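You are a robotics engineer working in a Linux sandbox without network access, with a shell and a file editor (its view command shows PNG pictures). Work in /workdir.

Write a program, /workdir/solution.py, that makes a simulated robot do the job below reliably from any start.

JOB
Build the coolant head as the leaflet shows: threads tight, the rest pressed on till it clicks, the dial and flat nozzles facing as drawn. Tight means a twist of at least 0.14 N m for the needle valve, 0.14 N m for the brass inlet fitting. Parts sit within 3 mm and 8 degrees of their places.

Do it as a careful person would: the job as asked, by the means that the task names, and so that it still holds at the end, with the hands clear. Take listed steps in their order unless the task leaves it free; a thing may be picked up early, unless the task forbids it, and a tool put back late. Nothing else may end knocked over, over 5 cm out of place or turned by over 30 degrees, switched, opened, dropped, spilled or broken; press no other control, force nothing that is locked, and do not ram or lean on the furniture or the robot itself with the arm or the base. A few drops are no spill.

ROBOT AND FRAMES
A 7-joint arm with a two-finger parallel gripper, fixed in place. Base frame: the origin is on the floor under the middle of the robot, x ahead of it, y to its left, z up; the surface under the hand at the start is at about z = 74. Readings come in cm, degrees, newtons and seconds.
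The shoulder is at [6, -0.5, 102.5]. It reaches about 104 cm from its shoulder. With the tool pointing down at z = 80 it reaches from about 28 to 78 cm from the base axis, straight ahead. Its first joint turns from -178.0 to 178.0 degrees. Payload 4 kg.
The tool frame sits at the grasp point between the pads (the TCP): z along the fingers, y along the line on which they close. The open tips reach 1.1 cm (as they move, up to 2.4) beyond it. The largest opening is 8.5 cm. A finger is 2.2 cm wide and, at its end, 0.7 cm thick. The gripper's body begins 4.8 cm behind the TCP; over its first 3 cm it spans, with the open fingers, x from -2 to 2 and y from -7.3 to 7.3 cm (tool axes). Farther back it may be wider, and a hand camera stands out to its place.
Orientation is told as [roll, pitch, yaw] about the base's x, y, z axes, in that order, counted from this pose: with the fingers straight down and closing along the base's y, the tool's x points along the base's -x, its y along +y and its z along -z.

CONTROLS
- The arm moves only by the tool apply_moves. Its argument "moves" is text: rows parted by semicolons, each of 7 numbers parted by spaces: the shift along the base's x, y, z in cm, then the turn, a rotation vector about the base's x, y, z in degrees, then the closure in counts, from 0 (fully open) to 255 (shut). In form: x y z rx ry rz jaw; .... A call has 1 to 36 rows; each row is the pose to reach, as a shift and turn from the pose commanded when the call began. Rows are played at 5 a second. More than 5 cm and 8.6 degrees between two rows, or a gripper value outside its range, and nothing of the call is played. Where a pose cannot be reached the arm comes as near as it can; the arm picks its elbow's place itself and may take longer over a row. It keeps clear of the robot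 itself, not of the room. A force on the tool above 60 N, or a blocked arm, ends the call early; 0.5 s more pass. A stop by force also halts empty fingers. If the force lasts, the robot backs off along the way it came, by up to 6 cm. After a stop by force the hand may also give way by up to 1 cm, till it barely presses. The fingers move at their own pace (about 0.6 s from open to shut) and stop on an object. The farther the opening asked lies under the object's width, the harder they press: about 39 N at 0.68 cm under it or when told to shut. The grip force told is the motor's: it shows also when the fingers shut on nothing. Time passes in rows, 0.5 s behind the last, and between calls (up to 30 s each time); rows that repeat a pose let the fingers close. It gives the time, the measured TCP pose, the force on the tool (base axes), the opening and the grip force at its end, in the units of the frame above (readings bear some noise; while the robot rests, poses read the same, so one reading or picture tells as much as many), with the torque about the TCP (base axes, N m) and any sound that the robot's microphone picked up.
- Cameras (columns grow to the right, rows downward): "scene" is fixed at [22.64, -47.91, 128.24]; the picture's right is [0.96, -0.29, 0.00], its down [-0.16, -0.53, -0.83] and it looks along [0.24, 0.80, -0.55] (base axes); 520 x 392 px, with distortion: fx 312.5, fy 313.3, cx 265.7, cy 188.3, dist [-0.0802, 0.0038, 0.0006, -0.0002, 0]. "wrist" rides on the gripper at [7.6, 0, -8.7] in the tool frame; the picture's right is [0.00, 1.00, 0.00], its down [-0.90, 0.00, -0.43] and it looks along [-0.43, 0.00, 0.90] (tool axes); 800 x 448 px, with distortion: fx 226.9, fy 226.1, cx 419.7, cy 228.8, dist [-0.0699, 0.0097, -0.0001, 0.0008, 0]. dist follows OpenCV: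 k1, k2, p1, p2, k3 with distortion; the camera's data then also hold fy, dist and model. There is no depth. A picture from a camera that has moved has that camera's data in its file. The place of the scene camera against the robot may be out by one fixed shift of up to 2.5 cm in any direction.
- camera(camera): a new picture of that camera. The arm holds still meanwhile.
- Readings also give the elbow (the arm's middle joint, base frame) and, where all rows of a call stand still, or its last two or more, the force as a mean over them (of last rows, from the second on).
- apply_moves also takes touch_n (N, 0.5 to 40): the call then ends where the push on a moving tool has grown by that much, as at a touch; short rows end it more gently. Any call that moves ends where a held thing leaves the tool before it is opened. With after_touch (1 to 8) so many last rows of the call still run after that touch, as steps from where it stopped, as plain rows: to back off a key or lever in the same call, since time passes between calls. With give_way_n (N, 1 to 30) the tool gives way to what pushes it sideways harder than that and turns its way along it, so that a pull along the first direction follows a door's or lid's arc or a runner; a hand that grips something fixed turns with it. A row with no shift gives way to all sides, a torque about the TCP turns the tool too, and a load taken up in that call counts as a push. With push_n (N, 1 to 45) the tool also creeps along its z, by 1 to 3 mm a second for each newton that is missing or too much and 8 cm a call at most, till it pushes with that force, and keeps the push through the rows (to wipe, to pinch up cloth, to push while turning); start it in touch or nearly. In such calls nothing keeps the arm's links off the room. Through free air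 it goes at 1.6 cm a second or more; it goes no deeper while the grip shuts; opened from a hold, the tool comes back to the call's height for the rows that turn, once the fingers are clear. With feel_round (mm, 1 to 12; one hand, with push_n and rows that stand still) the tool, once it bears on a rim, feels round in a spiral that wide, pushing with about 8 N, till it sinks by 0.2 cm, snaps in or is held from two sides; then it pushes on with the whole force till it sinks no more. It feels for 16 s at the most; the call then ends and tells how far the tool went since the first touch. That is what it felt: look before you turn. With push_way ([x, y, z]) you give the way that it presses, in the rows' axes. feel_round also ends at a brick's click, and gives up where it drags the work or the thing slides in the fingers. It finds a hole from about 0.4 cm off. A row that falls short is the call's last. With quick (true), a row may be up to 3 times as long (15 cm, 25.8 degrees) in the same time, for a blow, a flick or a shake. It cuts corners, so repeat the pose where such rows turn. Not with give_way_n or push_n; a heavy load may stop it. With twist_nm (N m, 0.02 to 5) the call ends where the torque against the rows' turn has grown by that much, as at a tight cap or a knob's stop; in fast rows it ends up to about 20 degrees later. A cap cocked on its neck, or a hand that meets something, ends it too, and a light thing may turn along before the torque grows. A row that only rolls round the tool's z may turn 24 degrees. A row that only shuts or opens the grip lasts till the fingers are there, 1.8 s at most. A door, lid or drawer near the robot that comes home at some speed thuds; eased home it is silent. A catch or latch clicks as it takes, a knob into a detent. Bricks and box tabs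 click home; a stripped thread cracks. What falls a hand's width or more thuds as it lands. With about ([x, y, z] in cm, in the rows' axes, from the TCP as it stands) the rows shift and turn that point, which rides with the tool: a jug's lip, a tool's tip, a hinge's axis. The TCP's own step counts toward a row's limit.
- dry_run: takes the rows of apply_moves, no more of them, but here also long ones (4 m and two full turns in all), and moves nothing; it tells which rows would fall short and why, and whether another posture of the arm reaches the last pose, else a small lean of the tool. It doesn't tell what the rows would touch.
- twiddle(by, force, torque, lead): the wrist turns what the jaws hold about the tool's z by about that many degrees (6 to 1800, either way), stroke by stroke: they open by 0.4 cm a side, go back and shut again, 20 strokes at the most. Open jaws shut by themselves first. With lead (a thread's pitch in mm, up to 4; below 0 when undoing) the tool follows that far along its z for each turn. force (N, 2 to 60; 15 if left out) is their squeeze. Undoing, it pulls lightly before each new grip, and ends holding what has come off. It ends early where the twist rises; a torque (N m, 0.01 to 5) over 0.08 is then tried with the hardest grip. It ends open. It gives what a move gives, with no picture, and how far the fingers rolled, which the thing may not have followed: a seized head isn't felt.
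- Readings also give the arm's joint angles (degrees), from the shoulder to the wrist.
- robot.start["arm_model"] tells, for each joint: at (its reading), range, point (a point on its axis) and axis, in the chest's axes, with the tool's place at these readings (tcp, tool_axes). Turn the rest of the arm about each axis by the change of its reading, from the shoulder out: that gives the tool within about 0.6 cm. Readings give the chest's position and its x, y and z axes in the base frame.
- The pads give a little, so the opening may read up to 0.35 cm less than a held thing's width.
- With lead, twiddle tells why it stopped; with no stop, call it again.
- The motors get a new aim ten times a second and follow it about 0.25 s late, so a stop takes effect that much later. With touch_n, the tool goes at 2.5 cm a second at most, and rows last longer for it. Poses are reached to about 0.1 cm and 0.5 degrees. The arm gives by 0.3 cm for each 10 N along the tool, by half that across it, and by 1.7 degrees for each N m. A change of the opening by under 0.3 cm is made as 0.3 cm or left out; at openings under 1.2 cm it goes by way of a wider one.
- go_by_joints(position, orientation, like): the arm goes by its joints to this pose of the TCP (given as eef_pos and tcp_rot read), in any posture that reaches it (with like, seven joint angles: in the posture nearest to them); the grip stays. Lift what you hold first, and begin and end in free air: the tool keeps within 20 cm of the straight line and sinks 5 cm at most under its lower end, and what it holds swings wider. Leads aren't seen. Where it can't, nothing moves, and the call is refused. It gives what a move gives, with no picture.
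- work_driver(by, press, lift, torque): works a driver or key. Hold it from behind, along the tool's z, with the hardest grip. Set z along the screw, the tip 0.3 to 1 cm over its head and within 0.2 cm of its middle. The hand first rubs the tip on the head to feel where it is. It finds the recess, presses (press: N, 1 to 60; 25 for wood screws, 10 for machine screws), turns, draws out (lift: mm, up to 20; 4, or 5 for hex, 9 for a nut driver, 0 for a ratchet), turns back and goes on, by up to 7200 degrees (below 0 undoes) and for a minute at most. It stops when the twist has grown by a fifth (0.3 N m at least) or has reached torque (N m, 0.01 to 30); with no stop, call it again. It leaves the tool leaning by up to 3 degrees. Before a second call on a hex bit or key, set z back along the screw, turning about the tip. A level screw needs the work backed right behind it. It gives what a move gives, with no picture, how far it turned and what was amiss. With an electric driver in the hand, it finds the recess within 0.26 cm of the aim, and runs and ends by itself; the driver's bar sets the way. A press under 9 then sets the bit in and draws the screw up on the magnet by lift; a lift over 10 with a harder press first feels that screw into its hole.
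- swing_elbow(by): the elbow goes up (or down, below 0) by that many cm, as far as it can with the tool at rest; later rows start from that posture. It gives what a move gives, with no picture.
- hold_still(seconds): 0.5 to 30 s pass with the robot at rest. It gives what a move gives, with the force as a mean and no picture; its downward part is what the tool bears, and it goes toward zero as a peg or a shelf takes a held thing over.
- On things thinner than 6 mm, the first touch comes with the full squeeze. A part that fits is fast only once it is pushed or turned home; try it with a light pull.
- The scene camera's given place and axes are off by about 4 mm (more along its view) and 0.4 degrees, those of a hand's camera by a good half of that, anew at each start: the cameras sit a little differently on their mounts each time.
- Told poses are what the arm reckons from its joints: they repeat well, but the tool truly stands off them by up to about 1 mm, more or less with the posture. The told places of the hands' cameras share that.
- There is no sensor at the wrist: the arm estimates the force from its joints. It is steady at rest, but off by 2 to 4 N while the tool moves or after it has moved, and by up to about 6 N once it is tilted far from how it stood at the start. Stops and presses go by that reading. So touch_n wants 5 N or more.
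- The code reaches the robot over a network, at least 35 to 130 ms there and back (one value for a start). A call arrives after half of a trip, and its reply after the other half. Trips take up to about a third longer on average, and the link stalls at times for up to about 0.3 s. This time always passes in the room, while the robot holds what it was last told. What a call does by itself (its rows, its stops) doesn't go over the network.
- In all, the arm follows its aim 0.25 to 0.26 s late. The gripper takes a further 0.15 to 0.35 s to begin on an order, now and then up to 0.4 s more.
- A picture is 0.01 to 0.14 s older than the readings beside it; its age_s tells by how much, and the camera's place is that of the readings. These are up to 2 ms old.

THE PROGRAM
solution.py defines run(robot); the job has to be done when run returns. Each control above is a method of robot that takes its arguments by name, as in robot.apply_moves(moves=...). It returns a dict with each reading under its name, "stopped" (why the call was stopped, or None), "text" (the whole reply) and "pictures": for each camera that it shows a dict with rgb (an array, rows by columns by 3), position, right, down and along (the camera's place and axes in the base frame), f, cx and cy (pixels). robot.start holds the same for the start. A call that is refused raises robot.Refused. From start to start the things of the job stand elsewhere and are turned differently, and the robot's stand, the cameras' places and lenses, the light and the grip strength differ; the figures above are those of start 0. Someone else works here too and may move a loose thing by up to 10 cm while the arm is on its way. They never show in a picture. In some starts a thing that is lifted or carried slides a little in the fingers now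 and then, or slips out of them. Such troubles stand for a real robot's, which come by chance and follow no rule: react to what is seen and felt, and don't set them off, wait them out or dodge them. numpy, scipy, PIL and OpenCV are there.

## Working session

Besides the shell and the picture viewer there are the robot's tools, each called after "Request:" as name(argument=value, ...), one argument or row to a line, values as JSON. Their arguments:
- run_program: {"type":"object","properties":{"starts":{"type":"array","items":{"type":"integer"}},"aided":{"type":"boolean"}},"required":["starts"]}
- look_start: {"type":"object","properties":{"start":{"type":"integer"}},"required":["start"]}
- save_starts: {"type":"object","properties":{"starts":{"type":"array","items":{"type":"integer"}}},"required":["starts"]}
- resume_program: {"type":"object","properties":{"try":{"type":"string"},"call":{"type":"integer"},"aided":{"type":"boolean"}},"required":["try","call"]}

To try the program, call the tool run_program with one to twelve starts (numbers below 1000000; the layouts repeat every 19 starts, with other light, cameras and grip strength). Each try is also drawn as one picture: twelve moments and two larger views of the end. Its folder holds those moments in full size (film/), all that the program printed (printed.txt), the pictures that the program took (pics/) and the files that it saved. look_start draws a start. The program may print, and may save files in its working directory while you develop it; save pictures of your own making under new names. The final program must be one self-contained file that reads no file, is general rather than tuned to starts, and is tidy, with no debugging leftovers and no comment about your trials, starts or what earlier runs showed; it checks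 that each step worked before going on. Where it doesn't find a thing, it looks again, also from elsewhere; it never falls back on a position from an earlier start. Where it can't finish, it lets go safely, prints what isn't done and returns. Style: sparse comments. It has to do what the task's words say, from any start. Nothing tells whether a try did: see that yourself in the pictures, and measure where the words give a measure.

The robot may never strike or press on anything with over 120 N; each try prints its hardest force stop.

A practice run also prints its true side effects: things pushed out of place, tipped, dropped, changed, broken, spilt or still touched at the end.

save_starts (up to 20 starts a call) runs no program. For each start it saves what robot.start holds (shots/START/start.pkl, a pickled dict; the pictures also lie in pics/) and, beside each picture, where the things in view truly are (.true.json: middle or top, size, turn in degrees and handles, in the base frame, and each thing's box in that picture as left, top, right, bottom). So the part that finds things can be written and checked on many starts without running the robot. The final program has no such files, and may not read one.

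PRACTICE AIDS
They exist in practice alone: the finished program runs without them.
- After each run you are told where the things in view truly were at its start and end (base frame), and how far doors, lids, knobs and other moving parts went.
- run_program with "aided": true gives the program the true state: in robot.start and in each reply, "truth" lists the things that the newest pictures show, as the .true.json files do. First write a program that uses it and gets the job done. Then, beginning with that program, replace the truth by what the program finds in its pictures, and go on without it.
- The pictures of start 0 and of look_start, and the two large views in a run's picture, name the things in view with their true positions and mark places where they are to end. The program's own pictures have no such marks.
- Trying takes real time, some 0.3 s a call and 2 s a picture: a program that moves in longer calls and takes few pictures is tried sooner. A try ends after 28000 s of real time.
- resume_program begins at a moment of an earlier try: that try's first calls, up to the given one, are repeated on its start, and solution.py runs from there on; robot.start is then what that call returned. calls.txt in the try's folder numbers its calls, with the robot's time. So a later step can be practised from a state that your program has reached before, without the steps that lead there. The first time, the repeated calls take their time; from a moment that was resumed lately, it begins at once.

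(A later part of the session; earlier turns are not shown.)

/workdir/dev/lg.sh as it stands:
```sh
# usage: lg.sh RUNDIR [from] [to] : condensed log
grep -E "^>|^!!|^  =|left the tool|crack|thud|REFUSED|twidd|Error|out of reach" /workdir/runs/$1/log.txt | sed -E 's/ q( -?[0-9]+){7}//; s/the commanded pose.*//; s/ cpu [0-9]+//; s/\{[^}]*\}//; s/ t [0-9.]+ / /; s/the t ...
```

```bash
cd /workdir; cat src/z_job.py src/h_hand.py
```

```text
# ---------------------------------------------------------------- the job

class Job:
    def __init__(self, robot):
        self.arm = Arm(robot)
        self.bench = Bench(self.arm.chain.shoulder, BENCH_TOP)
        self.pilot = Pilot(self.arm, self.bench)
        self.scout, self.planner = Scout(self.pilot), Planner(self.pilot)
        self.hand = Hand(self.scout, self.planner)
        self.steps, self.dragged = [], []

    def lay_out_steps(self):
        """The leaflet's order, with the mouth of each part's seat."""
        ports = [self.bench.manifold * Pose(spin(Z * 90), hole) for hole in MANIFOLD.holes]
        spigots = [port + Z * (kind.length - kind.depth) for port, kind in zip(ports[6:10], HOSES)]
        self.steps = list(zip(KIT, [*ports[1:5], ports[0], ports[5], ports[10], *ports[6:10], *spigots]))

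    def loose(self, *kinds):
        return [part for part in self.bench.others() if part.kind in kinds and not part.seat]

    def undone(self):
        fitted = [part.kind for part in self.bench.parts if part.fast and part.seat]
        return [kind.name for k, kind in enumerate(KIT) if KIT[:k + 1].count(kind) > fitted.count(kind)]

    def move_aside(self, part, grip):
        self.hand.take(part, None, grip)
        self.hand.lay_down()

    def drag_out(self, part, grip):
        """Drags a part away from what it lies against if it offers no fair grip; False if that is not done."""
        kind = part.kind
        if grip and grip.risk < (1.6 if kind in NOZZLES else 3) or not part.lying or self.dragged.count(kind) > 3:
            return False
        way = self.bench.relief(part).bare_round(part.pose(kind.points)) < 2 and self.planner.dragging(part)
        if way:
            self.dragged.append(kind)
            self.hand.drag(part, *way)
            self.scout.find_again(kind, self.steps[KIT.index(kind)][1])
        return bool(way)

    def forestall(self, part):
        """Moves a part now if the parts fitted before it would make it harder to take."""
        step, parts = KIT.index(part.kind), self.bench.parts
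        if not any(apart(seat.p, part.middle) < 15 for _, seat in self.steps[:step]):
            return
        self.bench.parts = [Part(kind, seat - Z * kind.depth) for kind, seat in self.steps[:step]] + self.loose(*KIT[step:])
        later = self.planner.grip(part, self.steps[step][1])
        self.bench.parts = parts
        if not later or later.risk > 1.6:
            now = self.planner.grip(part, None)
            if not self.drag_out(part, now) and now and (not later or now.risk < later.risk - 0.5):
                self.move_aside(part, now)

    def make_room(self, part):
        """Moves a neighbour away from a part that is hemmed in; False if there is none to move."""
        points = part.pose(part.kind.points)[::5]
        gaps = {other: np.linalg.norm(other.pose(other.kind.points)[::5, None, :2] - points[:, :2], axis=-1).min()
                for other in self.loose(*KIT) if other is not part and other.lying}
        for other in sorted(gaps, key=gaps.get):
            grip = self.planner.grip(other, None) if gaps[other] < 4 else None
            if grip and grip.risk < 3:
                self.move_aside(other, grip)
                return True
        return False

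    def stray(self):
        """A part that has fallen on to the manifold, with a grip for it."""
        for part in self.loose(*KIT):
            points = part.pose(part.kind.points)
            floor = self.bench.floor[self.bench.cells(points)]
            if ((points[:, 2] > floor) & (floor > self.bench.table + 3)).any():
                grip = self.planner.grip(part, None)
                if grip:
                    return part, grip
        return None

    def advance(self, kind, seat, troubles):
        """Does the next thing that a step needs."""
        hand = self.hand
        seated = [part for part in self.bench.parts if part.seat is seat]
        if hand.part:
            hand.lay_down()
        elif seated:
            (hand.square_up if seated[0].fast else hand.fasten)(seated[0])
        elif not self.loose(kind) or any(part.lost and part.kind is kind for part in self.bench.parts):
            self.scout.find_again(kind, seat, troubles)
        elif stray := self.stray():
            self.move_aside(*stray)
        else:
            grips = {part: self.planner.grip(part, seat) for part in self.loose(kind)}
            part, grip = min(grips.items(), key=lambda item: item[1].risk + (not item[1].square) if item[1] else np.inf)
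            if (not grip or grip.risk > 3) and self.make_room(part) or self.drag_out(part, grip):
                return
            if not grip or part.misses > 2:
                self.bench.write_off(part)
                raise Trouble(f"the {kind.name} cannot be gripped")
            hand.take(part, seat, grip)
            if hand.grip.square and hand.as_planned():
                hand.insert(seat)
                if kind is NOZZLES[0] and part.fast:
                    hand.true_up(part)

    def attempt(self, action, *args):
        """Runs an action; if it goes wrong, says so, gets clear and returns False."""
        try:
            action(*args)
            return True
        except (Trouble, ValueError, self.arm.robot.Refused) as trouble:
            print(f"trying again: {trouble}")
            self.hand.back_off()
            return False
        finally:
            self.heed_pops()

    def heed_pops(self):
        """A pop means that a push fit has come out again, so the one nearest to the hand counts as loose."""
        pressed = [part for part in self.bench.parts if part.seat and part.kind not in THREADED]
        while self.arm.pops and pressed:
            place = self.arm.pops.pop()
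            min(pressed, key=lambda part: np.linalg.norm(part.pose(Z * part.kind.length) - place)).fast = False

    def fitted(self, seat):
        return next((part for part in self.bench.parts if part.fast and part.seat is seat), None)

    def complete(self, kind, seat):
        troubles = 0
        for _ in range(40):
            if self.fitted(seat) and abs(self.fitted(seat).askew) < 10:
                return
            troubles += not self.attempt(self.advance, kind, seat, troubles)
            if troubles > 10:
                break
        raise Trouble(f"the {kind.name} could not be fitted")

    def build(self):
        if not any(self.attempt(self.scout.survey, shift) for shift in (0, -8, 8)):
            raise Trouble("the bench could not be surveyed")
        self.lay_out_steps()
        for part in self.loose(*KIT):
            if part in self.bench.parts and not self.hand.part:
                self.attempt(self.forestall, part)
        for _ in range(3):
            for kind, seat in self.steps:
                self.complete(kind, seat)
            flats = [self.fitted(seat) for _, seat in self.steps[:-3:-1]]
            if all(part and self.attempt(self.hand.square_up, part) for part in flats) and not self.undone():
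                return
        raise Trouble("the flat nozzles may not face as drawn")

    def withdraw(self):
        for _ in range(3):
            if self.hand.part:
                self.attempt(self.hand.lay_down)
        if self.hand.part:
            self.attempt(self.hand.set_down_here)
        if self.bench.manifold:
            self.scout.view_round(azimuth(self.bench.manifold.p - self.bench.shoulder) - 30, 47, 10)


def run(robot):
    job = Job(robot)
    try:
        job.build()
    except Exception as trouble:
        print(f"giving up: {trouble}")
    job.withdraw()
    undone = job.undone()
    print("not done: " + ", ".join(undone) if undone else "the coolant head is built")


# ---------------------------------------------------------------- handling parts

TIGHT, TIGHT_ENOUGH = 0.3, 0.18
LEAD = 1.5
LEAST_ROLL = 500
PIVOTING = (STOPPER, HOSES[0])  # these tip over between the pads when they are dragged on a rim


class Hand:
    """Takes parts, lays them down, puts them in their seats and makes them fast."""

    def __init__(self, scout, planner):
        self.scout, self.planner, self.pilot = scout, planner, scout.pilot
        self.arm, self.bench = scout.arm, scout.bench
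        self.part = self.grip = None

    def lower(self, tool, slack=0.3):
        """Goes down to a pose, stopping at a touch; True if it got near enough."""
        self.arm.slide(tool, step=0.5, touch_n=8)
        return self.arm.pose.p[2] - tool.p[2] < slack and apart(self.arm.pose.p, tool.p) < 0.4

    def rise(self, height=HOVER):
        self.arm.slide(self.arm.goal + Z * height, step=1.2)

    def hover(self, part, tool, opening, *then):
        """Brings the hand over a pose, as wide open as there is room for, and looks at the part from there."""
        above, relief = tool + Z * HOVER, self.bench.relief()
        gap = next((gap for gap in (7.5, 5.5) if gap > opening and self.planner.squeeze(relief, above, gap) < 0.6), opening)
        self.pilot.travel(above, tool, *then, gap=gap)
        self.scout.refit(part)

    def holding(self):
        """Raises if the part has left the fingers."""
        if abs(self.arm.gap - self.grip.width) > 0.5:
            self.arm.play([self.arm.goal] * 3)
        if self.arm.gap < 0.4:
            part = self.let_go(3.0)
            part.lose()
            self.rise()
            raise Trouble(f"the {part.kind.name} slipped out")

    def let_go(self, gap):
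        part, self.part = self.part, None
        part.pose, part.held, part.propped = self.arm.pose * part.held, None, False
        self.arm.fingers(min(gap, FULL_GAP))
        return part

    def take(self, part, seat, grip):
        arm, name = self.arm, part.kind.name
        part.misses += 1
        for _ in range(3):
            seen_from = grip.tool
            self.planner.tried.append(seen_from)
            self.hover(part, grip.tool, grip.opening)
            self.planner.tried.pop()
            grip = self.planner.grip(part, seat, seen_from)
            if not grip:
                raise Trouble(f"the {name} cannot be gripped")
            if apart(grip.tool.p, seen_from.p) < 3 and turn_between(grip.tool.R, seen_from.R) < 30:
                break
        self.planner.tried.append(grip.tool)
        if arm.near(grip.tool + Z * HOVER, 1.0, 6):
            arm.fingers(grip.opening)
            arm.slide(grip.tool + Z * HOVER)
        else:
            self.pilot.travel(grip.tool + Z * HOVER, grip.tool, gap=grip.opening)
        if not self.lower(grip.tool):
            raise Trouble(f"the fingers met something by the {name}")
        arm.fingers(0)
        if arm.gap < 0.5 or arm.gap > grip.width + 1.0:
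            arm.fingers(grip.opening)
            raise Trouble(f"the fingers missed the {name}")
        miss = arm.pose.inv() * grip.tool
        part.held = grip.held = Pose(spin(Y * rotvec(miss.R)[1]), miss.p * [1, 0, 1]) * grip.held
        self.part, self.grip, part.misses = part, grip, 0
        self.rise()
        self.holding()
        if self.as_planned():
            self.planner.tried.pop()

    def as_planned(self):
        return -0.4 < self.arm.gap - self.grip.width < 0.25

    def lay_down(self):
        arm, kind = self.arm, self.part.kind
        self.holding()
        tool = self.planner.laying(self.part, self.grip)
        self.planner.tried.append(tool)
        self.pilot.travel(tool + Z * HOVER, tool)
        self.holding()
        arm.slide(tool + Z * 1.5, step=0.5, touch_n=8) and arm.slide(tool, step=0.25, touch_n=6)
        part = self.let_go(arm.gap + 1.6)
        part.pose, part.fresh = dropped(kind, part.pose, self.bench.table), False
        self.rise()
        self.planner.tried.pop()

    def drag(self, part, start, end, gap):
        arm = self.arm
        self.planner.tried.append(start)
        self.pilot.travel(start + Z * HOVER, start, end, gap=gap)
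        if self.lower(start + Z * 0.8) and not arm.slide(start - Z * 1.0, step=0.1, touch_n=5):
            self.push(6, between(arm.goal, arm.goal + (end.p - start.p), 0.18, 9))
            arm.fingers(gap and gap + 0.6)
        self.rise()
        part.lose()

    def set_down_here(self):
        self.lower(self.arm.goal - Z * (self.arm.goal.p[2] - self.bench.table))
        self.let_go(self.arm.gap + 1.6)
        self.rise()

    def push(self, force, way=(), **options):
        self.arm.play([self.arm.goal] * 12 + list(way), push_n=force, push_way=[0, 0, -1], **options)

    def over_seat(self, seat):
        """Brings the held part's end just over the mouth of its seat; returns how deep it can go from there."""
        arm, part, grip = self.arm, self.part, self.grip
        _, tool, depth = self.planner.seating(part, grip, seat)
        for _ in range(3):
            if not tool:
                break
            self.planner.tried.append(tool)
            self.pilot.travel(tool + Z * 2.5, tool - Z * depth)
            self.holding()
            if not self.as_planned():
                break
            self.planner.tried.pop()
            part.held = grip.held = self.scout.in_hand(part)
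            pose = arm.pose * part.held
            upright = Pose(spin(Z * azimuth(pose.R[:, 0])), seat.p + Z * 0.6) * part.held.inv()
            if angle(pose.R[:, 2], Z) > 6 or abs(pose.p[2] - seat.p[2] - 2.5) > 0.5:
                _, tool, depth = self.planner.seating(part, grip, seat)
            elif arm.slide(upright, step=0.5, touch_n=8):
                arm.slide(arm.goal + (seat.p + Z * 0.4 - (arm.pose * part.held).p))
                return depth
        raise Trouble(f"the {part.kind.name} cannot be put in as it is held")

    def sunk(self, seat):
        self.holding()
        return seat.p[2] - (self.arm.pose * self.part.held).p[2]

    def peck(self, seat, depth):
        """Tries the end at spots round its aim, lifting in between, and stays at the one where it sinks deepest."""
        arm, depths = self.arm, []
        spots = [arm.goal] + [arm.goal + 0.18 * spin(Z * turn) @ arm.goal.R[:, 1] for turn in (0, 60, -60, 120, -120, 180)]
        for k in range(len(spots) + 1):
            spot = spots[k if k < len(spots) else np.argmax(depths)]
            if k:
                arm.slide(arm.goal + Z * 0.4, spot, step=0.4)
            arm.slide(spot - Z * (0.4 + depth), step=0.15, touch_n=9)
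            depths.append(self.sunk(seat))
            if depths[-1] > 0.45:
                return

    def straighten(self, seat):
        """A hose that was dragged into its hole has swung between the pads; this brings its top back over the hole."""
        arm = self.arm
        across = unit(np.cross(arm.goal.R[:, 1], Z))
        off = (seat.p - (arm.goal * self.part.held).p) @ across
        if abs(off) > 0.15:
            arm.slide(arm.goal + across * off, step=0.15, touch_n=8)

    def enter(self, seat, spiral):
        """Lets the held part into its seat, and presses it home if the grip allows; False if it did not go in."""
        arm, part, kind = self.arm, self.part, self.part.kind
        depth = self.over_seat(seat)
        loose = min(depth, loose_depth(kind))
        arm.clicked = False
        if kind in PIVOTING:
            self.peck(seat, depth)
        else:
            arm.slide(arm.goal - Z * (0.4 + depth), step=0.2, touch_n=6)
        if loose and self.sunk(seat) < loose - 0.25:
            self.push(10, feel_round=spiral)
        if loose and self.sunk(seat) < 0.6 * loose:
            return False
        if kind in HOSES and endwise(part.held):
            self.straighten(seat)
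        if depth == kind.depth and kind not in (*THREADED, GAUGE):
            part.fast = self.press_home(kind)
            return part.fast
        return self.sunk(seat) < (loose if kind in THREADED else kind.depth) + 0.6 and apart((arm.pose * part.held).p, seat.p) < 0.55

    def insert(self, seat):
        """Puts the held part in and lets go. One held endwise shows in the picture how it has shifted, and so gets further tries."""
        arm, part, kind = self.arm, self.part, self.part.kind
        for spiral in (5, 8, 11) if endwise(part.held) else (5,):
            if self.enter(seat, spiral) or self.stands_pull():
                break
            self.rise(2.5)
        else:
            self.planner.tried.append(arm.goal)
            raise Trouble(f"the {kind.name} did not go into its seat")
        pose = Pose(spin(Z * azimuth((arm.pose * part.held).R[:, 0])), seat.p - Z * (kind.depth if part.fast else self.sunk(seat)))
        self.let_go(breadth(kind, part.held) + 1.2)
        part.pose, part.seat = pose, seat
        self.rise()
        if kind is GAUGE:
            self.scout.find_dial(part)

    def press_home(self, kind):
        """Presses the gripped part in; True once it clicks."""
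        force = 20 if kind in NOZZLES else 30
        for more, options in ((0, {}), (0, {"feel_round": 5}), (12, {})):
            if not self.arm.clicked:
                self.push(force + more, **options)
        return self.arm.clicked

    def stands_pull(self):
        """Whether the seat holds the gripped part back against a light pull."""
        start = self.arm.goal
        resists = not self.arm.slide(start + Z * 1.0, step=0.1, touch_n=12)
        self.arm.slide(start, step=0.2, touch_n=20 if resists else 6)
        return resists

    def come_down_on(self, part, opening):
        """Brings the open fingers round a part that stands in its seat; returns the poses that turn it to face its way."""
        kind, seat = part.kind, part.seat
        way = self.planner.from_above(part, opening)
        self.hover(part, way[0], opening, *way[1:])
        if apart(part.pose.p, seat.p) > 0.8:
            part.lose()
            raise Trouble(f"the {kind.name} has left its seat")
        part.pose = Pose(part.pose.R, np.r_[seat.p[:2], part.pose.p[2]])
        way = self.planner.from_above(part, opening)
        self.pilot.travel(way[0] + Z * HOVER, *way, gap=opening)
        if not self.lower(way[0]):
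            self.planner.tried.append(way[0])
            raise Trouble(f"the fingers met something by the {kind.name}")
        return way[1:]

    def pinch_and_turn(self, way):
        self.arm.fingers(0)
        return self.arm.gap > 0.5 and self.arm.slide(*way, turn=5)

    def fasten(self, part):
        """Takes a part that stands in its seat from above, and screws it in or presses it till it clicks or proves to be home."""
        arm, kind, seat = self.arm, part.kind, part.seat
        if kind in THREADED:
            part.pose = Pose(part.pose.R, part.pose.p * [1, 1, 0] + Z * (seat.p[2] - loose_depth(kind) - 0.3 * (part.rolled > LEAST_ROLL)))
        opening = standing_width(kind) + 1.6
        way = self.come_down_on(part, opening)
        start, loose, arm.clicked = arm.pose.p[2], seat.p[2] - part.pose.p[2], False
        if kind in THREADED:
            part.fast = self.tighten(part)
        elif self.pinch_and_turn(way):
            part.fast = self.press_home(kind) or (loose + start - arm.pose.p[2] > kind.depth - 0.3 and self.stands_pull())
            part.pose = Pose(seat.R, part.pose.p)
        if arm.gap < 0.5:
            part.lose()
        arm.fingers(opening)
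        self.rise()
        if not part.fast:
            raise Trouble(f"the {kind.name} did not go home")
        part.pose = seat - Z * kind.depth

    def square_up(self, part):
        """Pinches a flat nozzle's faces, which lines it up with the pads, and turns it to face as drawn."""
        turned = self.pinch_and_turn(self.come_down_on(part, 3.2)) and self.arm.gap < 1.6
        self.arm.fingers(3.2)
        self.rise()
        if not turned:
            raise Trouble(f"the {part.kind.name} could not be turned")
        part.pose = part.seat - Z * part.kind.depth

    def true_up(self, part):
        """Pinches a nozzle across its first grip and presses it straight down, to take out the tilt which that grip leaves."""
        opening = standing_width(part.kind) + 1.6
        if self.pinch_and_turn(self.come_down_on(part, opening)):
            self.push(20)
        self.arm.fingers(opening)
        self.rise()

    def tighten(self, part):
        """Screws a part in till it is tight. One that binds long before its thread is used up is undone again."""
        arm = self.arm
        for _ in range(3):
            part.rolled += arm.twiddle(by=1800, force=15, torque=TIGHT, lead=LEAD)
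            if arm.stopped:
                break
        slipping = re.search(r"at about ([\d.]+) N m", arm.reply["text"])
        tight = arm.said("rose to the torque") or bool(slipping and float(slipping[1]) > TIGHT_ENOUGH)
        if tight and part.rolled < LEAST_ROLL:
            arm.twiddle(by=-part.rolled - 90, force=30, lead=-LEAD)
            part.rolled, tight = 0.0, False
        return tight

    def back_off(self):
        """Gets the hand off the work after something has gone wrong."""
        if self.part:
            with contextlib.suppress(Trouble):
                self.holding()
        elif self.arm.jaw == closure(0):
            self.arm.fingers(min(self.arm.gap + 1.5, FULL_GAP))
        if not self.bench.relief().clear(self.arm.pose(hand_skin(round(self.arm.gap, 1))[0]) - Z * 3 * bool(self.part)):
            self.rise()
```

```bash
cd /workdir; sh dev/lg.sh 061_start156 | sed -n '/take pressure gauge/,/FAILED/p' | head -60; cat src/f_grasp.py
```

```text
> take pressure gauge G(r0.0 c0.0 t0 w7.1 o8.5 sq0)
 = bright 1.0 0.24
 = refit 26 pressure gauge like 0.96 sight 1.00 moved [ 0.03 -0.13 0. ] turn 0.8 
> lay_down
 = route low_route ok dq [ -6 5 -10 -12 9 6 111] z 80 80 80 80 80 80 80 ends 80 0.0s
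> take pressure gauge G(r0.0 c1.9 t45 w4.2 o6.6 sq1)
 = bright -1.0 0.24
 = refit 27 pressure gauge like 0.98 sight 1.00 moved [-0.21 0.07 0. ] turn 1.2 
 = route low_route ok dq [ 72 -32 13 52 105 -18 -61] z 81 83 95 96 96 94 90 ends 90 0.0s
> DROP pressure gauge [ 62.7 -29.66 81.23] gap 0.0
!! insert DROP pressure gauge
> say trying again: DROP pressure gauge
> find_again pressure gauge 
> take pressure gauge G(r0.1 c1.4 t38 w4.2 o6.6 sq1)
 = bright 1.0 0.14
 = refit 28 pressure gauge like 0.98 sight 1.00 moved [ 0.06 -0.01 0. ] turn 0.1 
 = route low_route ok dq [ -20 2 -24 -6 -135 76 12] z 81 89 92 92 93 92 88 86 ends 86 0.0s
 = inhand 29 pressure gauge like 0.96 -> 0.98 (0.98) lat 0.16 ax 0.04 turn 0.8
 = letgo end [ 0.08 -0.01 -1.37]
 = bright 1 1.28
 = bright -1 0.10
> fasten pressure gauge
!! fasten the pressure gauge cannot be reached from above
> say trying again: the pressure gauge cannot be reached from above
> fasten pressure gauge
!! fasten the pressure gauge cannot be reached from above
> say trying again: the pressure gauge cannot be reached from above
> fasten pressure gauge
!! fasten the pressure gauge cannot be reached from above
> say trying again: the pressure gauge cannot be reached from above
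> fasten pressure gauge
!! fasten the pressure gauge cannot be reached from above
> say trying again: the pressure gauge cannot be reached from above
> fasten pressure gauge
!! fasten the pressure gauge cannot be reached from above
> say trying again: the pressure gauge cannot be reached from above
> fasten pressure gauge
!! fasten the pressure gauge cannot be reached from above
> say trying again: the pressure gauge cannot be reached from above
> fasten pressure gauge
!! fasten the pressure gauge cannot be reached from above
> say trying again: the pressure gauge cannot be reached from above
> fasten pressure gauge
!! fasten the pressure gauge cannot be reached from above
> say trying again: the pressure gauge cannot be reached from above
> fasten pressure gauge
!! fasten the pressure gauge cannot be reached from above
> say trying again: the pressure gauge cannot be reached from above
> fasten pressure gauge
!! fasten the pressure gauge cannot be reached from above
> say trying again: the pressure gauge cannot be reached from above
> FAILED the pressure gauge could not be fitted


# ---------------------------------------------------------------- choosing grips

HOVER = 4.5
FLARE = 2.7
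DRAG = 3.0
THREADED = (VALVE, INLET)


class Grip:
    """Where the tool goes and how the part then sits in it; square if that is sure enough to fit the part."""

    def __init__(self, tool, pose, width, risk, square):
        self.tool, self.held, self.width, self.risk, self.square = tool, tool.inv() * pose, width, risk, square
        self.opening, self.cost = FULL_GAP, 0.5 * (angle(tool.R[:, 2], -Z) / 45) ** 2


def loose_depth(kind):
    """How deep a part sinks into its seat before it is screwed or pressed."""
    return 0.0 if kind in NOZZLES else 0.75 if kind in THREADED else 1.3


def breadth(kind, held):
    return float(np.ptp(held(kind.points)[:, 1]))


def endwise(held):
    return angle(held.R[:, 2], -Z) < 20


def off_ground(tool, width, ground):
    tips = box((-1.1, 1.1), (-width / 2 - .72, width / 2 + .72), (tip_reach(width),))
    return tool + Z * max(0.0, ground + 0.2 - tool(tips)[:, 2].min())


def lying_width(kind, pose):
    return standing_width(kind) if kind is GAUGE and abs(pose.R[2, 1]) < 0.5 else kind.width


def by_zone(kind, pose, R, ground):
    """The tool's pose, with axes R, that has a lying part's zone between the pads, and the length of their touch."""
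    (low, high), width = kind.zone, lying_width(kind, pose)
    tip = tip_reach(width)
    tool = Pose(R, pose(Z * (low + high) / 2) - R[:, 2] * (tip - 1.1))
    along = np.arange(-3, kind.length + 3, 0.02)
    for _ in range(3):
        tool = off_ground(tool, width, ground)
        x, _, z = tool.inv()(pose(along[:, None] * Z)).T
        touch = along[(np.abs(x) < 1.1) & (z < tip) & (z > tip - 3.75)]
        if not len(touch):
            return tool, 0.0
        tool += pose.R[:, 2] * max(high - touch[-1], low - touch[0])
    return off_ground(tool, width, ground), np.ptp(touch)


def standing_width(kind):
    return {GAUGE: 2.2, INLET: 2.4}.get(kind, kind.width)


def by_crown(kind, pose, R):
    return Pose(R, pose(Z * (kind.crown + 1.1)) - R[:, 2] * (tip_reach(standing_width(kind)) - 1.1))


def square_grips(part, ground):
    """Grips across the part's axis, at the place meant for it."""
    kind, pose, axis = part.kind, part.pose, part.pose.R[:, 2]
    if part.lying:
        for tilt, bank in itertools.product((15, 28, 38, 45, 51, 57, 61, 64), (0,) if kind.flat else (0, -14, 14, -28, 28)):
            tool, touch = by_zone(kind, pose, spin(axis * bank) @ aim(azimuth(-axis), tilt), ground)
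            if touch > 0.7:
                yield Grip(tool, pose, lying_width(kind, pose), abs(bank) / 30 + 3 * max(0, 1.3 - touch), True)
    else:
        for az, tilt in itertools.product(range(0, 360, 180 if kind.flat else 15), (0, 15, 30, 45, 58)):
            tool = by_crown(kind, pose, aim(azimuth(pose.R[:, 0]) + az, tilt))
            yield Grip(off_ground(tool, standing_width(kind), ground), pose, standing_width(kind), 0.0, True)


def any_grips(part, ground):
    """Grips from any side and at any place where the pads find opposite faces of a lying part."""
    surface = part.pose(part.kind.surface)
    for az, tilt, lift in itertools.product(range(0, 360, 15), (-20, 0, 20, 40, 52, 62), (0, 0.4)):
        tool = Pose(aim(azimuth(part.pose.R[:, 2]) + az, tilt), part.pose(part.kind.mark) - 5 * Z)
        tool = off_ground(tool, 2.0, ground + lift)
        ahead = heading(azimuth(part.pose.R[:, 2]) + az)
        along = (surface - tool([0, 0, tip_reach(2.0) - 1.1])) @ ahead
        for shift in np.arange(along.min(), along.max(), max(0.4, np.ptp(along) / 15)):
            x, y, z = (tool + ahead * shift).inv()(surface).T
            outside = np.maximum(np.abs(x) - 1.1, z - tip_reach(2.0))
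            sure, maybe = outside < -0.15, outside < 0.2
            if sure.sum() < 20 or not 0.9 < np.ptp(y[maybe]) < min(7.5, np.ptp(y[sure]) + 0.3):
                continue
            low, high = y[sure].min(), y[sure].max()
            a, b = (np.c_[x, z][sure & (np.abs(y - side) < 0.04)] for side in (low, high))
            askew = np.linalg.norm(np.maximum(0, np.maximum(a.min(0) - b.max(0), b.min(0) - a.max(0)))) / (high - low)
            spread = min(np.linalg.norm(np.ptp(side, axis=0)) for side in (a, b))
            touch = (tool + ahead * shift)(np.insert((a.mean(0) + b.mean(0)) / 2, 1, 0))
            if askew < 0.45:
                centred = tool + ahead * shift + tool.R[:, 1] * (low + high) / 2 + tool.R[:, 2] * (tip_reach(2.0) - tip_reach(high - low))
                risk = 5 * askew + max(0, 1.3 - spread) + 2 * lift + abs((touch - part.pose(part.kind.mark)) @ ahead) / 2.5
                yield Grip(centred, part.pose, high - low, risk + 2 * (np.ptp(y[maybe]) - high + low), False)


class Planner:
    """Weighs poses of the hand by the room round it and by how far the joints are from their ends."""

    def __init__(self, pilot):
        self.pilot, self.bench, self.chain, self.tried = pilot, pilot.bench, pilot.chain, []

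    def squeeze(self, relief, tool, gap):
        fingers, body = (tool(points) for points in hand_skin(round(gap, 1)))
        if fingers[:, 2].min() < self.bench.table + 0.1 or body[:, 2].min() < self.bench.table + 0.4:
            return np.inf
        room = min(relief.room(fingers), 0.7 * relief.room(body))
        return np.interp(room, (.15, .3, .45, .75, 1.0), (3.0, 1.2, 0.5, 0.1, 0.0)) if room > 0.14 else np.inf

    def strain(self, *tools):
        ease = min(self.chain.ease(tool) for tool in tools)
        return max(0.0, 15 - ease) / 10 if ease > 0 else np.inf

    def failures(self, tool):
        return sum(apart(old.p, tool.p) < 1 and turn_between(old.R, tool.R) < 10 for old in self.tried)

    def grip(self, part, seat, near=None):
        """The best grip on a part: a square one to take it straight to its seat, or one to lay it down afresh."""
        ground = max(self.bench.table, part.pose(part.kind.points)[:, 2].min())
        squares = [grip for grip in square_grips(part, ground) if angle(grip.held.R[:, 2], -Z) < 68]
        direct = self.best(part, squares, seat, near) if seat and not part.propped else None
        if direct and direct.risk < 1.8:
            return direct
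        fetch = self.best(part, list((any_grips if part.lying else square_grips)(part, ground)), None, near)
        return fetch if fetch and (not direct or fetch.risk + 1.0 < direct.risk) else direct

    def best(self, part, grips, seat, near):
        around, without, best = self.bench.relief(), self.bench.relief(part), None
        for grip in grips:
            grip.square = seat is not None
            grip.risk += 1.5 * self.failures(grip.tool)
            grip.cost += 0.5 * (angle(grip.held.R[:, 2], -Z) / 45) ** 2 * grip.square
            grip.cost += min(0.4, turn_between(near.R, grip.tool.R) / 25) if near else 0
        for grip in sorted(grips, key=lambda grip: grip.risk + grip.cost):
            limit = best.risk + best.cost - grip.cost if best else np.inf
            grip.risk += self.strain(grip.tool, grip.tool + Z * HOVER) if grip.risk < limit else 0
            closed = self.squeeze(without, grip.tool, grip.width) if grip.risk < limit else np.inf
            if grip.risk + closed >= limit:
                continue
            openings = [(min(grip.width + spare, FULL_GAP), risk) for spare, risk in ((2.4, 0), (3.6, .05), (1.6, .2), (1.1, .6), (.7, 1.5))]
            risk, grip.opening = min(((max(closed, self.squeeze(without, grip.tool, gap)) + risk, gap) for gap, risk in openings
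                                      if self.squeeze(around, grip.tool, gap) < np.inf), default=(np.inf, FULL_GAP))
            grip.risk += risk
            extra = np.inf if grip.risk >= limit else self.seating(part, grip, seat)[0] if seat else self.attitude(part.kind, grip)[0]
            if grip.risk + extra < limit and self.pilot.postures(grip.tool + Z * HOVER, grip.tool):
                best, grip.cost = grip, grip.cost + extra
        return best

    def seating(self, part, grip, seat):
        """The cost and the tool's pose for putting a part's end at the mouth of its seat, and how deep it can go."""
        kind, options = part.kind, []
        relief = self.bench.relief(part, *[host for host in self.bench.parts if host.seat and apart(host.pose.p, seat.p) < 1])
        lowest = grip.held.inv()(hand_skin(round(grip.width, 1))[0])[:, 2].min()
        depth = kind.depth if kind in NOZZLES else min(kind.depth, lowest - 0.25)
        for yaw in range(-180, 180, 15):
            tool = seat * Pose(spin(Z * yaw), np.zeros(3)) * grip.held.inv()
            cost = self.strain(tool - Z * depth, tool + Z * 3) + abs(kind.turn_needed(yaw)) / 200 + self.failures(tool)
            cost += angle(tool.R[:, 2], unit(heading(azimuth(seat.p - self.chain.shoulder)) * 0.3 - Z)) / 200
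            gaps = (grip.width, breadth(kind, grip.held) + 1.2)
            if depth > 0.74 and cost < np.inf and all(self.squeeze(relief, tool - Z * depth, gap) < np.inf for gap in gaps):
                options.append((cost + max(self.squeeze(relief, tool - Z * (depth - 0.5), gap) for gap in gaps), tool, depth))
        options.sort(key=lambda option: option[0])
        return next((option for option in options[:4] if self.pilot.postures(option[1] + Z * 3, option[1] - Z * depth)), (np.inf, None, 0))

    def attitude(self, kind, grip):
        """The cost of laying a held part down, by how far it has to fall, and its pose for that over the origin."""
        fingers, body = hand_skin(round(grip.width, 1))
        options, slope = [], 25 * endwise(grip.held)
        for (lean, roll), more in itertools.product(ways_to_lie(kind), range(0, 360, 180 if kind.flat else 10)):
            pose = resting(kind, 0, 0, 0, lean - slope, 0, roll + more)
            tool = pose * grip.held.inv()
            lift = max(0.0, 0.18 - tool(fingers)[:, 2].min(), 0.6 - tool(body)[:, 2].min())
            options.append((3 * lift + tool.R[2, 2], lift, pose + Z * lift))
        _, lift, pose = min(options, key=lambda option: option[0])
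        return lift if lift < 0.9 and not slope else np.inf, pose

    def laying(self, part, grip):
        """The tool's pose for laying a part well away from the bench's edge, and so that it is easy to take again."""
        kind, bench, relief = part.kind, self.bench, self.bench.relief(part)
        attitude = self.attitude(kind, grip)[1]
        free = relief.free[::5, ::5]
        reach, options = max(kind.mark[2], kind.length - kind.mark[2]), []
        for spot, room in zip(bench.grid(20)[free > reach + 1.5], free[free > reach + 1.5] - reach):
            cost = abs(apart(spot, self.chain.shoulder) - 50) / 12 + max(0, 7 - room) / 3 + max(0, 22 - bench.inland[bench.cells(spot)]) / 5
            cost += (apart(self.pilot.arm.pose.p, spot) + apart(spot, bench.manifold.p)) / 50
            cost += sum(1.0 for old in self.tried if apart(old.p, spot) < 6)
            options += [(cost + abs(abs(turn) - 110) / 60, spot, azimuth(spot - self.chain.shoulder) + turn) for turn in range(-170, 180, 20)]
        for _, spot, az in sorted(options, key=lambda option: option[0])[:1500]:
            tool = Pose(spin(Z * az), spot) * attitude * grip.held.inv()
            rest = resting(kind, *spot[:2], az, kind.lean, bench.table)
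            again = by_zone(kind, rest, aim(az + 180, 45 + 0.6 * kind.lean), bench.table)[0]
            if self.strain(tool, tool + Z * HOVER, again, again + Z * HOVER) < 0.5 \
                    and max(self.squeeze(relief, tool, min(grip.width + 2, FULL_GAP)), self.squeeze(relief, again, 7.0)) < 0.2 \
                    and self.pilot.postures(tool + Z * HOVER, tool):
                return tool
        raise Trouble(f"there is no place to lay the {kind.name}")

    def dragging(self, part):
        """The tool's poses and opening for drawing a lying part into the open under the fingertips, or None.

        Fingers that stand a little apart, astride the part, keep it from turning away.
        """
        relief, axis, options = self.bench.relief(part), part.pose.R[:, 2], []
        points, middle = part.pose(part.kind.surface), np.clip(part.kind.mark[2], *part.kind.zone)
        shifts = [DRAG * heading(azimuth(axis) + az) for az in range(0, 360, 15)]
        for shift in (shift for shift in shifts if all(relief.room(points + shift * share) for share in (.25, .5, 1))):
            gain = min(relief.bare_round(points + shift), 3) + abs(shift @ axis) / 2
            for off, az, tilt, gap in itertools.product((-.4, 0, .4), (0, 90, 180, 270), (0, 20, 35), (1.6, 1.2, 0.0)):
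                R, spot = aim(azimuth(axis) + az, tilt), part.pose(Z * (middle + off))
                top = points[np.linalg.norm((points - spot)[:, :2], axis=1) < 1.1, 2].max() - gap / 5 - 0.2
                tool = off_ground(Pose(R, np.r_[spot[:2], top] - R[:, 2] * tip_reach(gap)), gap, top)
                if not (gap and az % 180):
                    options.append((tilt / 20 + off + self.failures(tool) - gain - 2 * gap, tool, tool + shift, gap))
        for _, start, end, gap in sorted(options, key=lambda option: option[0])[:600]:
            way = [start] + between(start, end, 1.5, 9)
            if all(self.squeeze(relief, tool - Z * 0.3, gap) < np.inf for tool in way) and self.strain(start + Z * HOVER, *way) < 1 \
                    and self.pilot.postures(start + Z * HOVER, start, end):
                return start, end, gap
        return None

    def from_above(self, part, opening):
        """The tool's poses for taking a part that stands in its seat and for turning it as far as it needs."""
        kind, relief, options = part.kind, self.bench.relief(part), []
        turn = part.askew
        strokes = (-90, -45, 45, 90) if kind in THREADED else ()
        for az, tilt in itertools.product(range(0, 360, 180 if kind.flat else 15), (0, -15, 15, -30, 30, 45) if kind.flat else (0,)):
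            tool = by_crown(kind, part.pose, aim(azimuth(part.pose.R[:, 0]) + az, tilt)) + Z * FLARE * (kind.flat and kind in NOZZLES)
            way = [tool.turned(Z * by, part.pose.p) for by in np.linspace(0, turn, int(abs(turn) / 15) + 2)]
            cost = max(self.squeeze(relief, pose + Z * 0.3, opening) for pose in way + [tool.turned(Z * by, tool.p) for by in strokes])
            cost += self.strain(*way, tool + Z * HOVER) + self.failures(tool)
            cost += abs(tilt) / 12 + 2 * abs(heading(az)[1]) if kind in NOZZLES else abs(tilt) / 40
            options.append((cost + abs(wrap(azimuth(tool.R[:, 0]) - azimuth(tool.p - self.chain.shoulder))) / 200, way))
        for cost, way in sorted(options, key=lambda option: option[0]):
            if cost < np.inf and self.pilot.postures(way[0] + Z * HOVER, *way):
                return way
        raise Trouble(f"the {kind.name} cannot be reached from above")
```

```bash
cd /workdir; cat src/g_scout.py; cat src/e_plan.py
```

```text
# ---------------------------------------------------------------- looking about

class Scout:
    """Takes pictures and keeps the map of the bench true to them."""

    def __init__(self, pilot):
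        self.pilot, self.arm, self.bench = pilot, pilot.arm, pilot.bench

    def view_from(self, lens, az, tilt):
        """A picture with the camera at a place or somewhat above it, or None if the arm cannot get there."""
        R = aim(az, tilt)
        for rise in (0, 9):
            try:
                self.pilot.travel(Pose(R, lens - R @ LENS + Z * rise), gap=FULL_GAP)
                return self.arm.look()
            except Trouble:
                continue
        return None

    def view_round(self, bearing, distance, tilt):
        lens = self.bench.shoulder * [1, 1, 0] + distance * heading(bearing) + Z * (self.bench.table + 38)
        return self.view_from(lens, bearing, tilt)

    def views_of(self, centre, twists=(80, 0, -80), tilts=(0,)):
        """Pictures of a place from several sides."""
        out, views = azimuth(centre - self.bench.shoulder), []
        for twist in twists:
            inward = max(0, apart(centre, self.bench.shoulder) - (56 if twist else 66))
            for tilt, back, height in [(35, 6, 33.5)] if not twist else [(t, 3 + t * .27, 30.5 + t * .09) for t in tilts][::np.sign(twist)]:
                lens = (centre - back * heading(out + twist) - inward * heading(out)) * [1, 1, 0] + Z * (self.bench.table + height)
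                views.append(self.view_from(lens, out + twist, tilt))
        return [view for view in views if view]

    def view_beside(self, pose, side):
        """A slanting picture of a place, from over one side of its y axis."""
        lens = pose(13 * side * Y) + 16 * Z
        out, across = azimuth(lens - self.bench.shoulder), azimuth(pose.R[:, 0])
        views = (self.view_from(lens, az, 20) for az in sorted((across, across + 180), key=lambda az: abs(wrap(az - out))))
        return next((view for view in views if view), None)

    def overview(self, shift=0.0):
        middle = azimuth(self.bench.manifold([0, -10, 0]) - self.bench.shoulder) + shift
        places = [(middle + turn, 47, 10) for turn in (-39, -13, 13, 39)] + [(middle + turn, 69, 25) for turn in (39, 13, -13, -39)]
        return [view for view in (self.view_round(*place) for place in places) if view]

    def survey(self, shift):
        """Finds the manifold, then everything else."""
        bench, views = self.bench, []
        for distance, bearing in itertools.product((54, 46, 66), (15, -10, 40, -35, 65, -60, 90, -85)):
            view = self.view_round(bearing + shift, distance, 15)
            if view:
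                views.append(view)
                bench.manifold = bench.find_manifold(views)
                if bench.manifold:
                    break
        else:
            raise Trouble("the manifold is nowhere to be seen")
        views += self.views_of(bench.manifold.p, tilts=(0, 45)) + self.overview(shift)
        bench.calibrate(views)
        self.arm.eye.learn_bench(views)
        if self.take_stock(views):
            self.take_stock(views + self.overview(shift + 13))

    def take_stock(self, views, least=LIKELY):
        """Maps the bench and the loose parts afresh; returns the kinds that are missing."""
        bench, wanted = self.bench, list(KIT)
        bench.parts = [part for part in bench.parts if part.seat]
        for part in bench.parts + bench.find_blocks(views):
            if part.kind in wanted:
                wanted.remove(part.kind)
                bench.parts += [part] * (not part.seat)
        bench.map_surroundings(views, 6.5)
        missing = bench.search(wanted, views, least)
        bench.map_surroundings(views, 1.5)
        return missing

    def find_again(self, kind, seat, troubles=0):
        """Looks for a part round where it was and in its seat, then all over: each time from elsewhere and less choosily."""
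        bench = self.bench
        part = next((part for part in bench.parts if part.lost and part.kind is kind), Part(kind, seat))
        bench.parts = [other for other in bench.parts if other is not part]
        views = self.views_of(part.middle)
        sides = (1, -1) if kind in (STOPPER, INLET) else ()  # from above they look like their empty ports
        if self.stands_in(part, seat, views + [view for side in sides if (view := self.view_beside(seat + Z, side))]):
            return
        if bench.search([kind], views):
            views += self.views_of(bench.manifold.p) + self.overview((0, 13, -13, 35, -35)[troubles % 5])
            self.take_stock(views, LIKELY - 0.06 * min(troubles, 4))
        found = [part for part in bench.others() if part.kind is kind and not part.seat]
        if not found:
            raise Trouble(f"the {kind.name} is nowhere to be seen")
        for part in found:
            part.fresh = True

    def stands_in(self, part, seat, views):
        """Takes a lost part back into the map if the views show it in its seat rather than lying by it."""
        kind, views, matches = part.kind, self.bench.best_views(views, seat.p + Z, 3), []
        for yaw in range(0, 180, 15 if kind.flat else 180):
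            part.pose = seat * Pose(spin(Z * yaw), -Z * (kind.depth if part.fast else loose_depth(kind)))
            matches.append(Match([self.patch(part, view, part.pose) for view in views], part.pose))
        match = max(matches, key=lambda match: match.likeness)
        rival = self.bench.identify(kind, seat.p + Z, views) if match.likeness > 0.6 else None
        if not rival or (lies(rival.pose) and rival.likeness > match.likeness + 0.1):
            return False
        part.pose, part.seat, part.lost = match.pose, seat, False
        self.bench.parts.append(part)
        if kind is GAUGE:
            self.find_dial(part)
        return True

    def patch(self, part, view, pose):
        kind, standing = part.kind, not part.lying and not part.held
        points = pose(kind.points)
        return Patch(view, kind, np.vstack([points + d for d in ring(0.6, 0.0, 4)]), self.bench.clutter(view, kind, points.mean(0), part),
                     [pose(DIAL)] * (not standing), bool(part.held), self.bench.ground(pose.p) if standing else 0.0)

    def refit(self, part):
        """Corrects a part's place and heading from a close picture."""
        kind, view = part.kind, self.arm.look()
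        patch = self.patch(part, view, part.pose)
        mark, poses = part.pose(kind.mark), [part.pose]
        if part.lying and not (part.propped or kind.flat):
            poses = [resting(kind, *mark[:2], azimuth(part.pose.R[:, 2]), lean, self.bench.table) for lean, _ in ways_to_lie(kind)]
        matches = []
        for pose in poses:
            starts = [pose] + [patch.centred(pose.turned(Z * by, mark)) for by in (0, -25, 25) if part.lying or not by]
            matches.append(self.bench.rest(kind, [patch], min(starts, key=lambda pose: np.square(patch.misfit(pose, 1.0)).sum())))
        match = max(matches, key=lambda match: match.likeness)
        if match.likeness < 0.93 and not (part.seat or part.propped) and (part.lying or kind.can_stand):
            anew = self.bench.identify(kind, np.r_[match.pose(kind.mark)[:2], self.bench.table + 1.0], [view], part)
            match = anew if anew.likeness > match.likeness + 0.04 else match
        if match.likeness < (0.4 if part.seat else 0.8 if part.lying and not (part.propped or part.fresh) else 0.7):
            self.bench.write_off(part)
            raise Trouble(f"the {kind.name} is not where it was")
        part.pose = match.pose
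        if kind is GAUGE and abs(part.pose.R[2, 1]) > 0.7:
            up = np.sign(part.pose.R[2, 1])
            self.flip(part, (self.brightness(part, view, up) > 1.1) != (up > 0))

    def brightness(self, gauge, view, side):
        """How bright one of the gauge's faces is against the bench."""
        face = np.vstack([ring(r, 1.1 * side) for r in (.5, .9, 1.3)])[:, [0, 2, 1]] + 5.0 * Z
        return np.median(view.sample(view.rgb.mean(-1), gauge.pose(face))) / self.arm.eye.bench[2]

    def flip(self, gauge, wrong):
        gauge.pose = gauge.pose * Pose(spin(Z * 180 * wrong), np.zeros(3))

    def find_dial(self, gauge):
        """Looks at both faces of the standing gauge, so that its model has y on the side of the dial."""
        seen = []
        for side in (1, -1):
            view = self.view_beside(gauge.pose + 5.0 * Z, side)
            seen.append(self.brightness(gauge, view, side) if view else 0.5)
        self.flip(gauge, seen[0] < seen[1])

    def in_hand(self, part):
        """How a held part sits in the fingers. A tilt towards the camera shows, but too faintly to be allowed for."""
        kind, tool, held = part.kind, self.arm.pose, part.held
        axis, across = held.R[:, 2], np.cross(held.R[:, 2], Y)
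        pads = held.p + axis * ((Z * (tip_reach(self.arm.gap) - 1.1) - held.p) @ axis)
        patch = self.patch(part, self.arm.look(), tool * held)

        def sits(x):
            return tool * (held.turned(across * x[0] + Y * x[4], pads) + Y * x[1] + axis * x[2] + across * x[3])

        rigid = kind in NOZZLES or (kind is GAUGE and abs(held.R[1, 1]) > 0.7)
        slack = [.001 if rigid else 3 if kind is GAUGE else 1, .02, *((.05, .1) if endwise(held) else (.1, .0001))]
        tilted, match = (fit([patch], sits, np.zeros(5), [1, .04, .04, .04, 2], [*slack, give]) for give in (3, .001))
        if match.likeness < 0.7 or (kind not in NOZZLES and tilted.likeness > match.likeness + 0.04):
            part.doubts += 1
            if part.doubts < 3:
                raise Trouble(f"the {kind.name} has shifted in the fingers")
            return held
        slid, aside = (match.pose(held.inv()(pads)) - tool(pads)) @ tool.R @ np.c_[axis, Y]
        doubtful = axis * slid * (abs(slid) < 0.25) + Y * aside / 2 * (kind in NOZZLES)
        return tool.inv() * match.pose - doubtful


# ---------------------------------------------------------------- getting about

class Pilot:
    """Moves the hand, and what it holds, clear of everything on the bench."""

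    def __init__(self, arm, bench):
        self.arm, self.bench, self.chain = arm, bench, arm.chain
        self.relief = self.outline = None

    def links_clear(self, relief, q):
        joints = self.chain.forward(q)[2]
        line = joints[:, 3, None] + np.linspace(0, 1, 12)[:, None] * (joints[:, 5] - joints[:, 3])[:, None]
        return relief.clear(line[:, :, None] + np.vstack([ring(5.0, 0.0, 8), ring(3.5, -3.5, 6), [-5 * Z]]))

    def postures(self, *poses):
        relief = self.bench.relief()
        return [q for q in self.chain.postures(poses, self.arm.joints)[:30] if self.links_clear(relief, q[None])]

    def line_clear(self, a, b):
        return self.relief.clear(np.array([pose(self.outline) for pose in [a] + between(a, b, 1.0, 4.0)]))

    def swing_clear(self, a, b):
        """Whether the joints may go straight from one posture to another."""
        q = np.linspace(a, b, int(np.abs(b - a).max() / 0.035) + 2)
        p, R = self.chain.forward(q)[:2]
        return self.links_clear(self.relief, q) and self.relief.clear(self.outline @ R.transpose(0, 2, 1) + p[:, None])

    def exits(self, pose, q):
        """Ways up from a pose into free air, each with the posture at its end. They slant beside something tall."""
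        way, inward = [pose], heading(azimuth(self.chain.shoulder - pose.p))
        found, least = [(way, q)], min(6, self.chain.ease(pose) - 2)
        for rise in (2, 2, 3, 3, 4, 5, 6):
            beside = not self.relief.clear(np.maximum(way[-1](self.outline), [-np.inf, -np.inf, self.bench.table + 24]))
            for drift, ease in ((0, least), (0.8, least), (-0.8, least), (0, -10))[beside:]:
                end = way[-1] + rise * (Z + drift * inward)
                new, there = self.chain.solve(end, q[None])
                free = not drift or (self.relief.room(end(self.outline)) > 0.4 if beside else self.line_clear(way[-1], end))
                if free and there[0] and self.chain.ease(end) >= ease:
                    way, q = way + [end], new[0]
                    found.append((way, q))
                    break
            else:
                break
        return [(way, q) for way, q in found if self.relief.clear(way[-1](self.outline))]

    def through(self, ups, vias, downs):
        up = next((up for up, a in ups if self.swing_clear(a, vias[0])), None)
        down, b = next(((down, b) for down, b in downs if up and self.swing_clear(vias[-1], b)), (None, None))
        return down and (up[1:], [*vias, b], down[::-1])

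    def low_route(self, ups, downs):
        """Turns the hand as the joints would on their straight way, but keeps it low and goes in short stretches."""
        a, b = ups[0][1], downs[0][1]
        ends = self.chain.forward(np.array([a, b]))[0]
        q = np.linspace(a, b, 4 * int(max(np.abs(b - a).max() / 0.45, apart(*ends) / 8)) + 9)
        p, R = np.linspace(*ends, len(q)), self.chain.forward(q)[1]
        lack = ndimage.maximum_filter1d(self.relief.lack(self.outline @ R.transpose(0, 2, 1) + p[:, None]).max(1), 9)
        for spare in (1.5, 4.0):
            vias = self.chain.solve(Pose(R[4:-1:4], (p + np.outer(np.maximum(0, lack + spare), Z))[4:-1:4]), q[4:-1:4])[0]
            route = all(map(self.swing_clear, vias, vias[1:])) and self.through(ups, vias, downs)
            if route:
                return route
        return None

    def route(self, ups, downs):
        """The way up, the postures to pass through, and the way down."""
        for (up, a), (down, b) in sorted(itertools.product(ups, downs), key=lambda pair: len(pair[0][0] + pair[1][0])):
            if self.swing_clear(a, b):
                return up[1:], [b], down[::-1]
        for share, bend in itertools.product((0.5, 0.0, 1.0), ([15, 0, 85, 0, 80], [20, 0, 100, 0, 0], [0, 0, 90, 0, 45])):
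            via = ups[0][1] + share * (downs[0][1] - ups[0][1])
            via[1:6] = np.radians(bend) + [0, 0, 0, via[4], 0]
            route = self.through(ups, [via], downs)
            if route:
                return route
        return None

    def travel(self, goal, *then, gap=None):
        """Takes the hand to a pose, opening it to gap, in a posture from which it can go on through the poses then."""
        arm, self.relief = self.arm, self.bench.relief()
        skins = [hand_skin(round(width, 1)) for width in {arm.gap, arm.gap if gap is None else gap}]
        load = [part.held(part.kind.points) for part in self.bench.parts if part.held]
        self.outline = np.vstack([points[::every] for both in skins for points, every in zip(both, (7, 2))] + load)
        postures, choices = self.postures(goal, *then), []
        if postures and np.abs(postures[0] - arm.joints).max() < 0.4 and arm.near(goal, 8, 20) and self.line_clear(arm.pose, goal):
            return self.follow([], [], [goal], gap)
        for posture in postures:
            choices += [posture] * (len(choices) < 4 and all(np.abs(posture - q).max() > 0.5 for q in choices))
        for plan, posture in itertools.product([self.low_route] * bool(load) + [self.route], choices):
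            ups, downs = self.exits(arm.pose, arm.joints), self.exits(goal, posture)
            route = ups and downs and plan(ups, downs)
            if route and self.follow(*route, gap):
                return True
        raise Trouble("there is no clear way for the hand")

    def follow(self, up, postures, down, gap):
        """Goes along a route; False if the robot turns a part of it down."""
        arm = self.arm
        arm.slide(*up)
        if gap is not None and not (up and arm.stopped):
            arm.fingers(gap)
        if (up and arm.stopped) or not all(arm.swing(posture) for posture in postures):
            if arm.stopped:
                raise Trouble(f"on the way, {arm.stopped}")
            return False
        if not (arm.slide(*down[bool(postures):]) and arm.settle(down[-1])):
            raise Trouble(f"on the way, {arm.stopped or 'the hand fell short'}")
        return True
```

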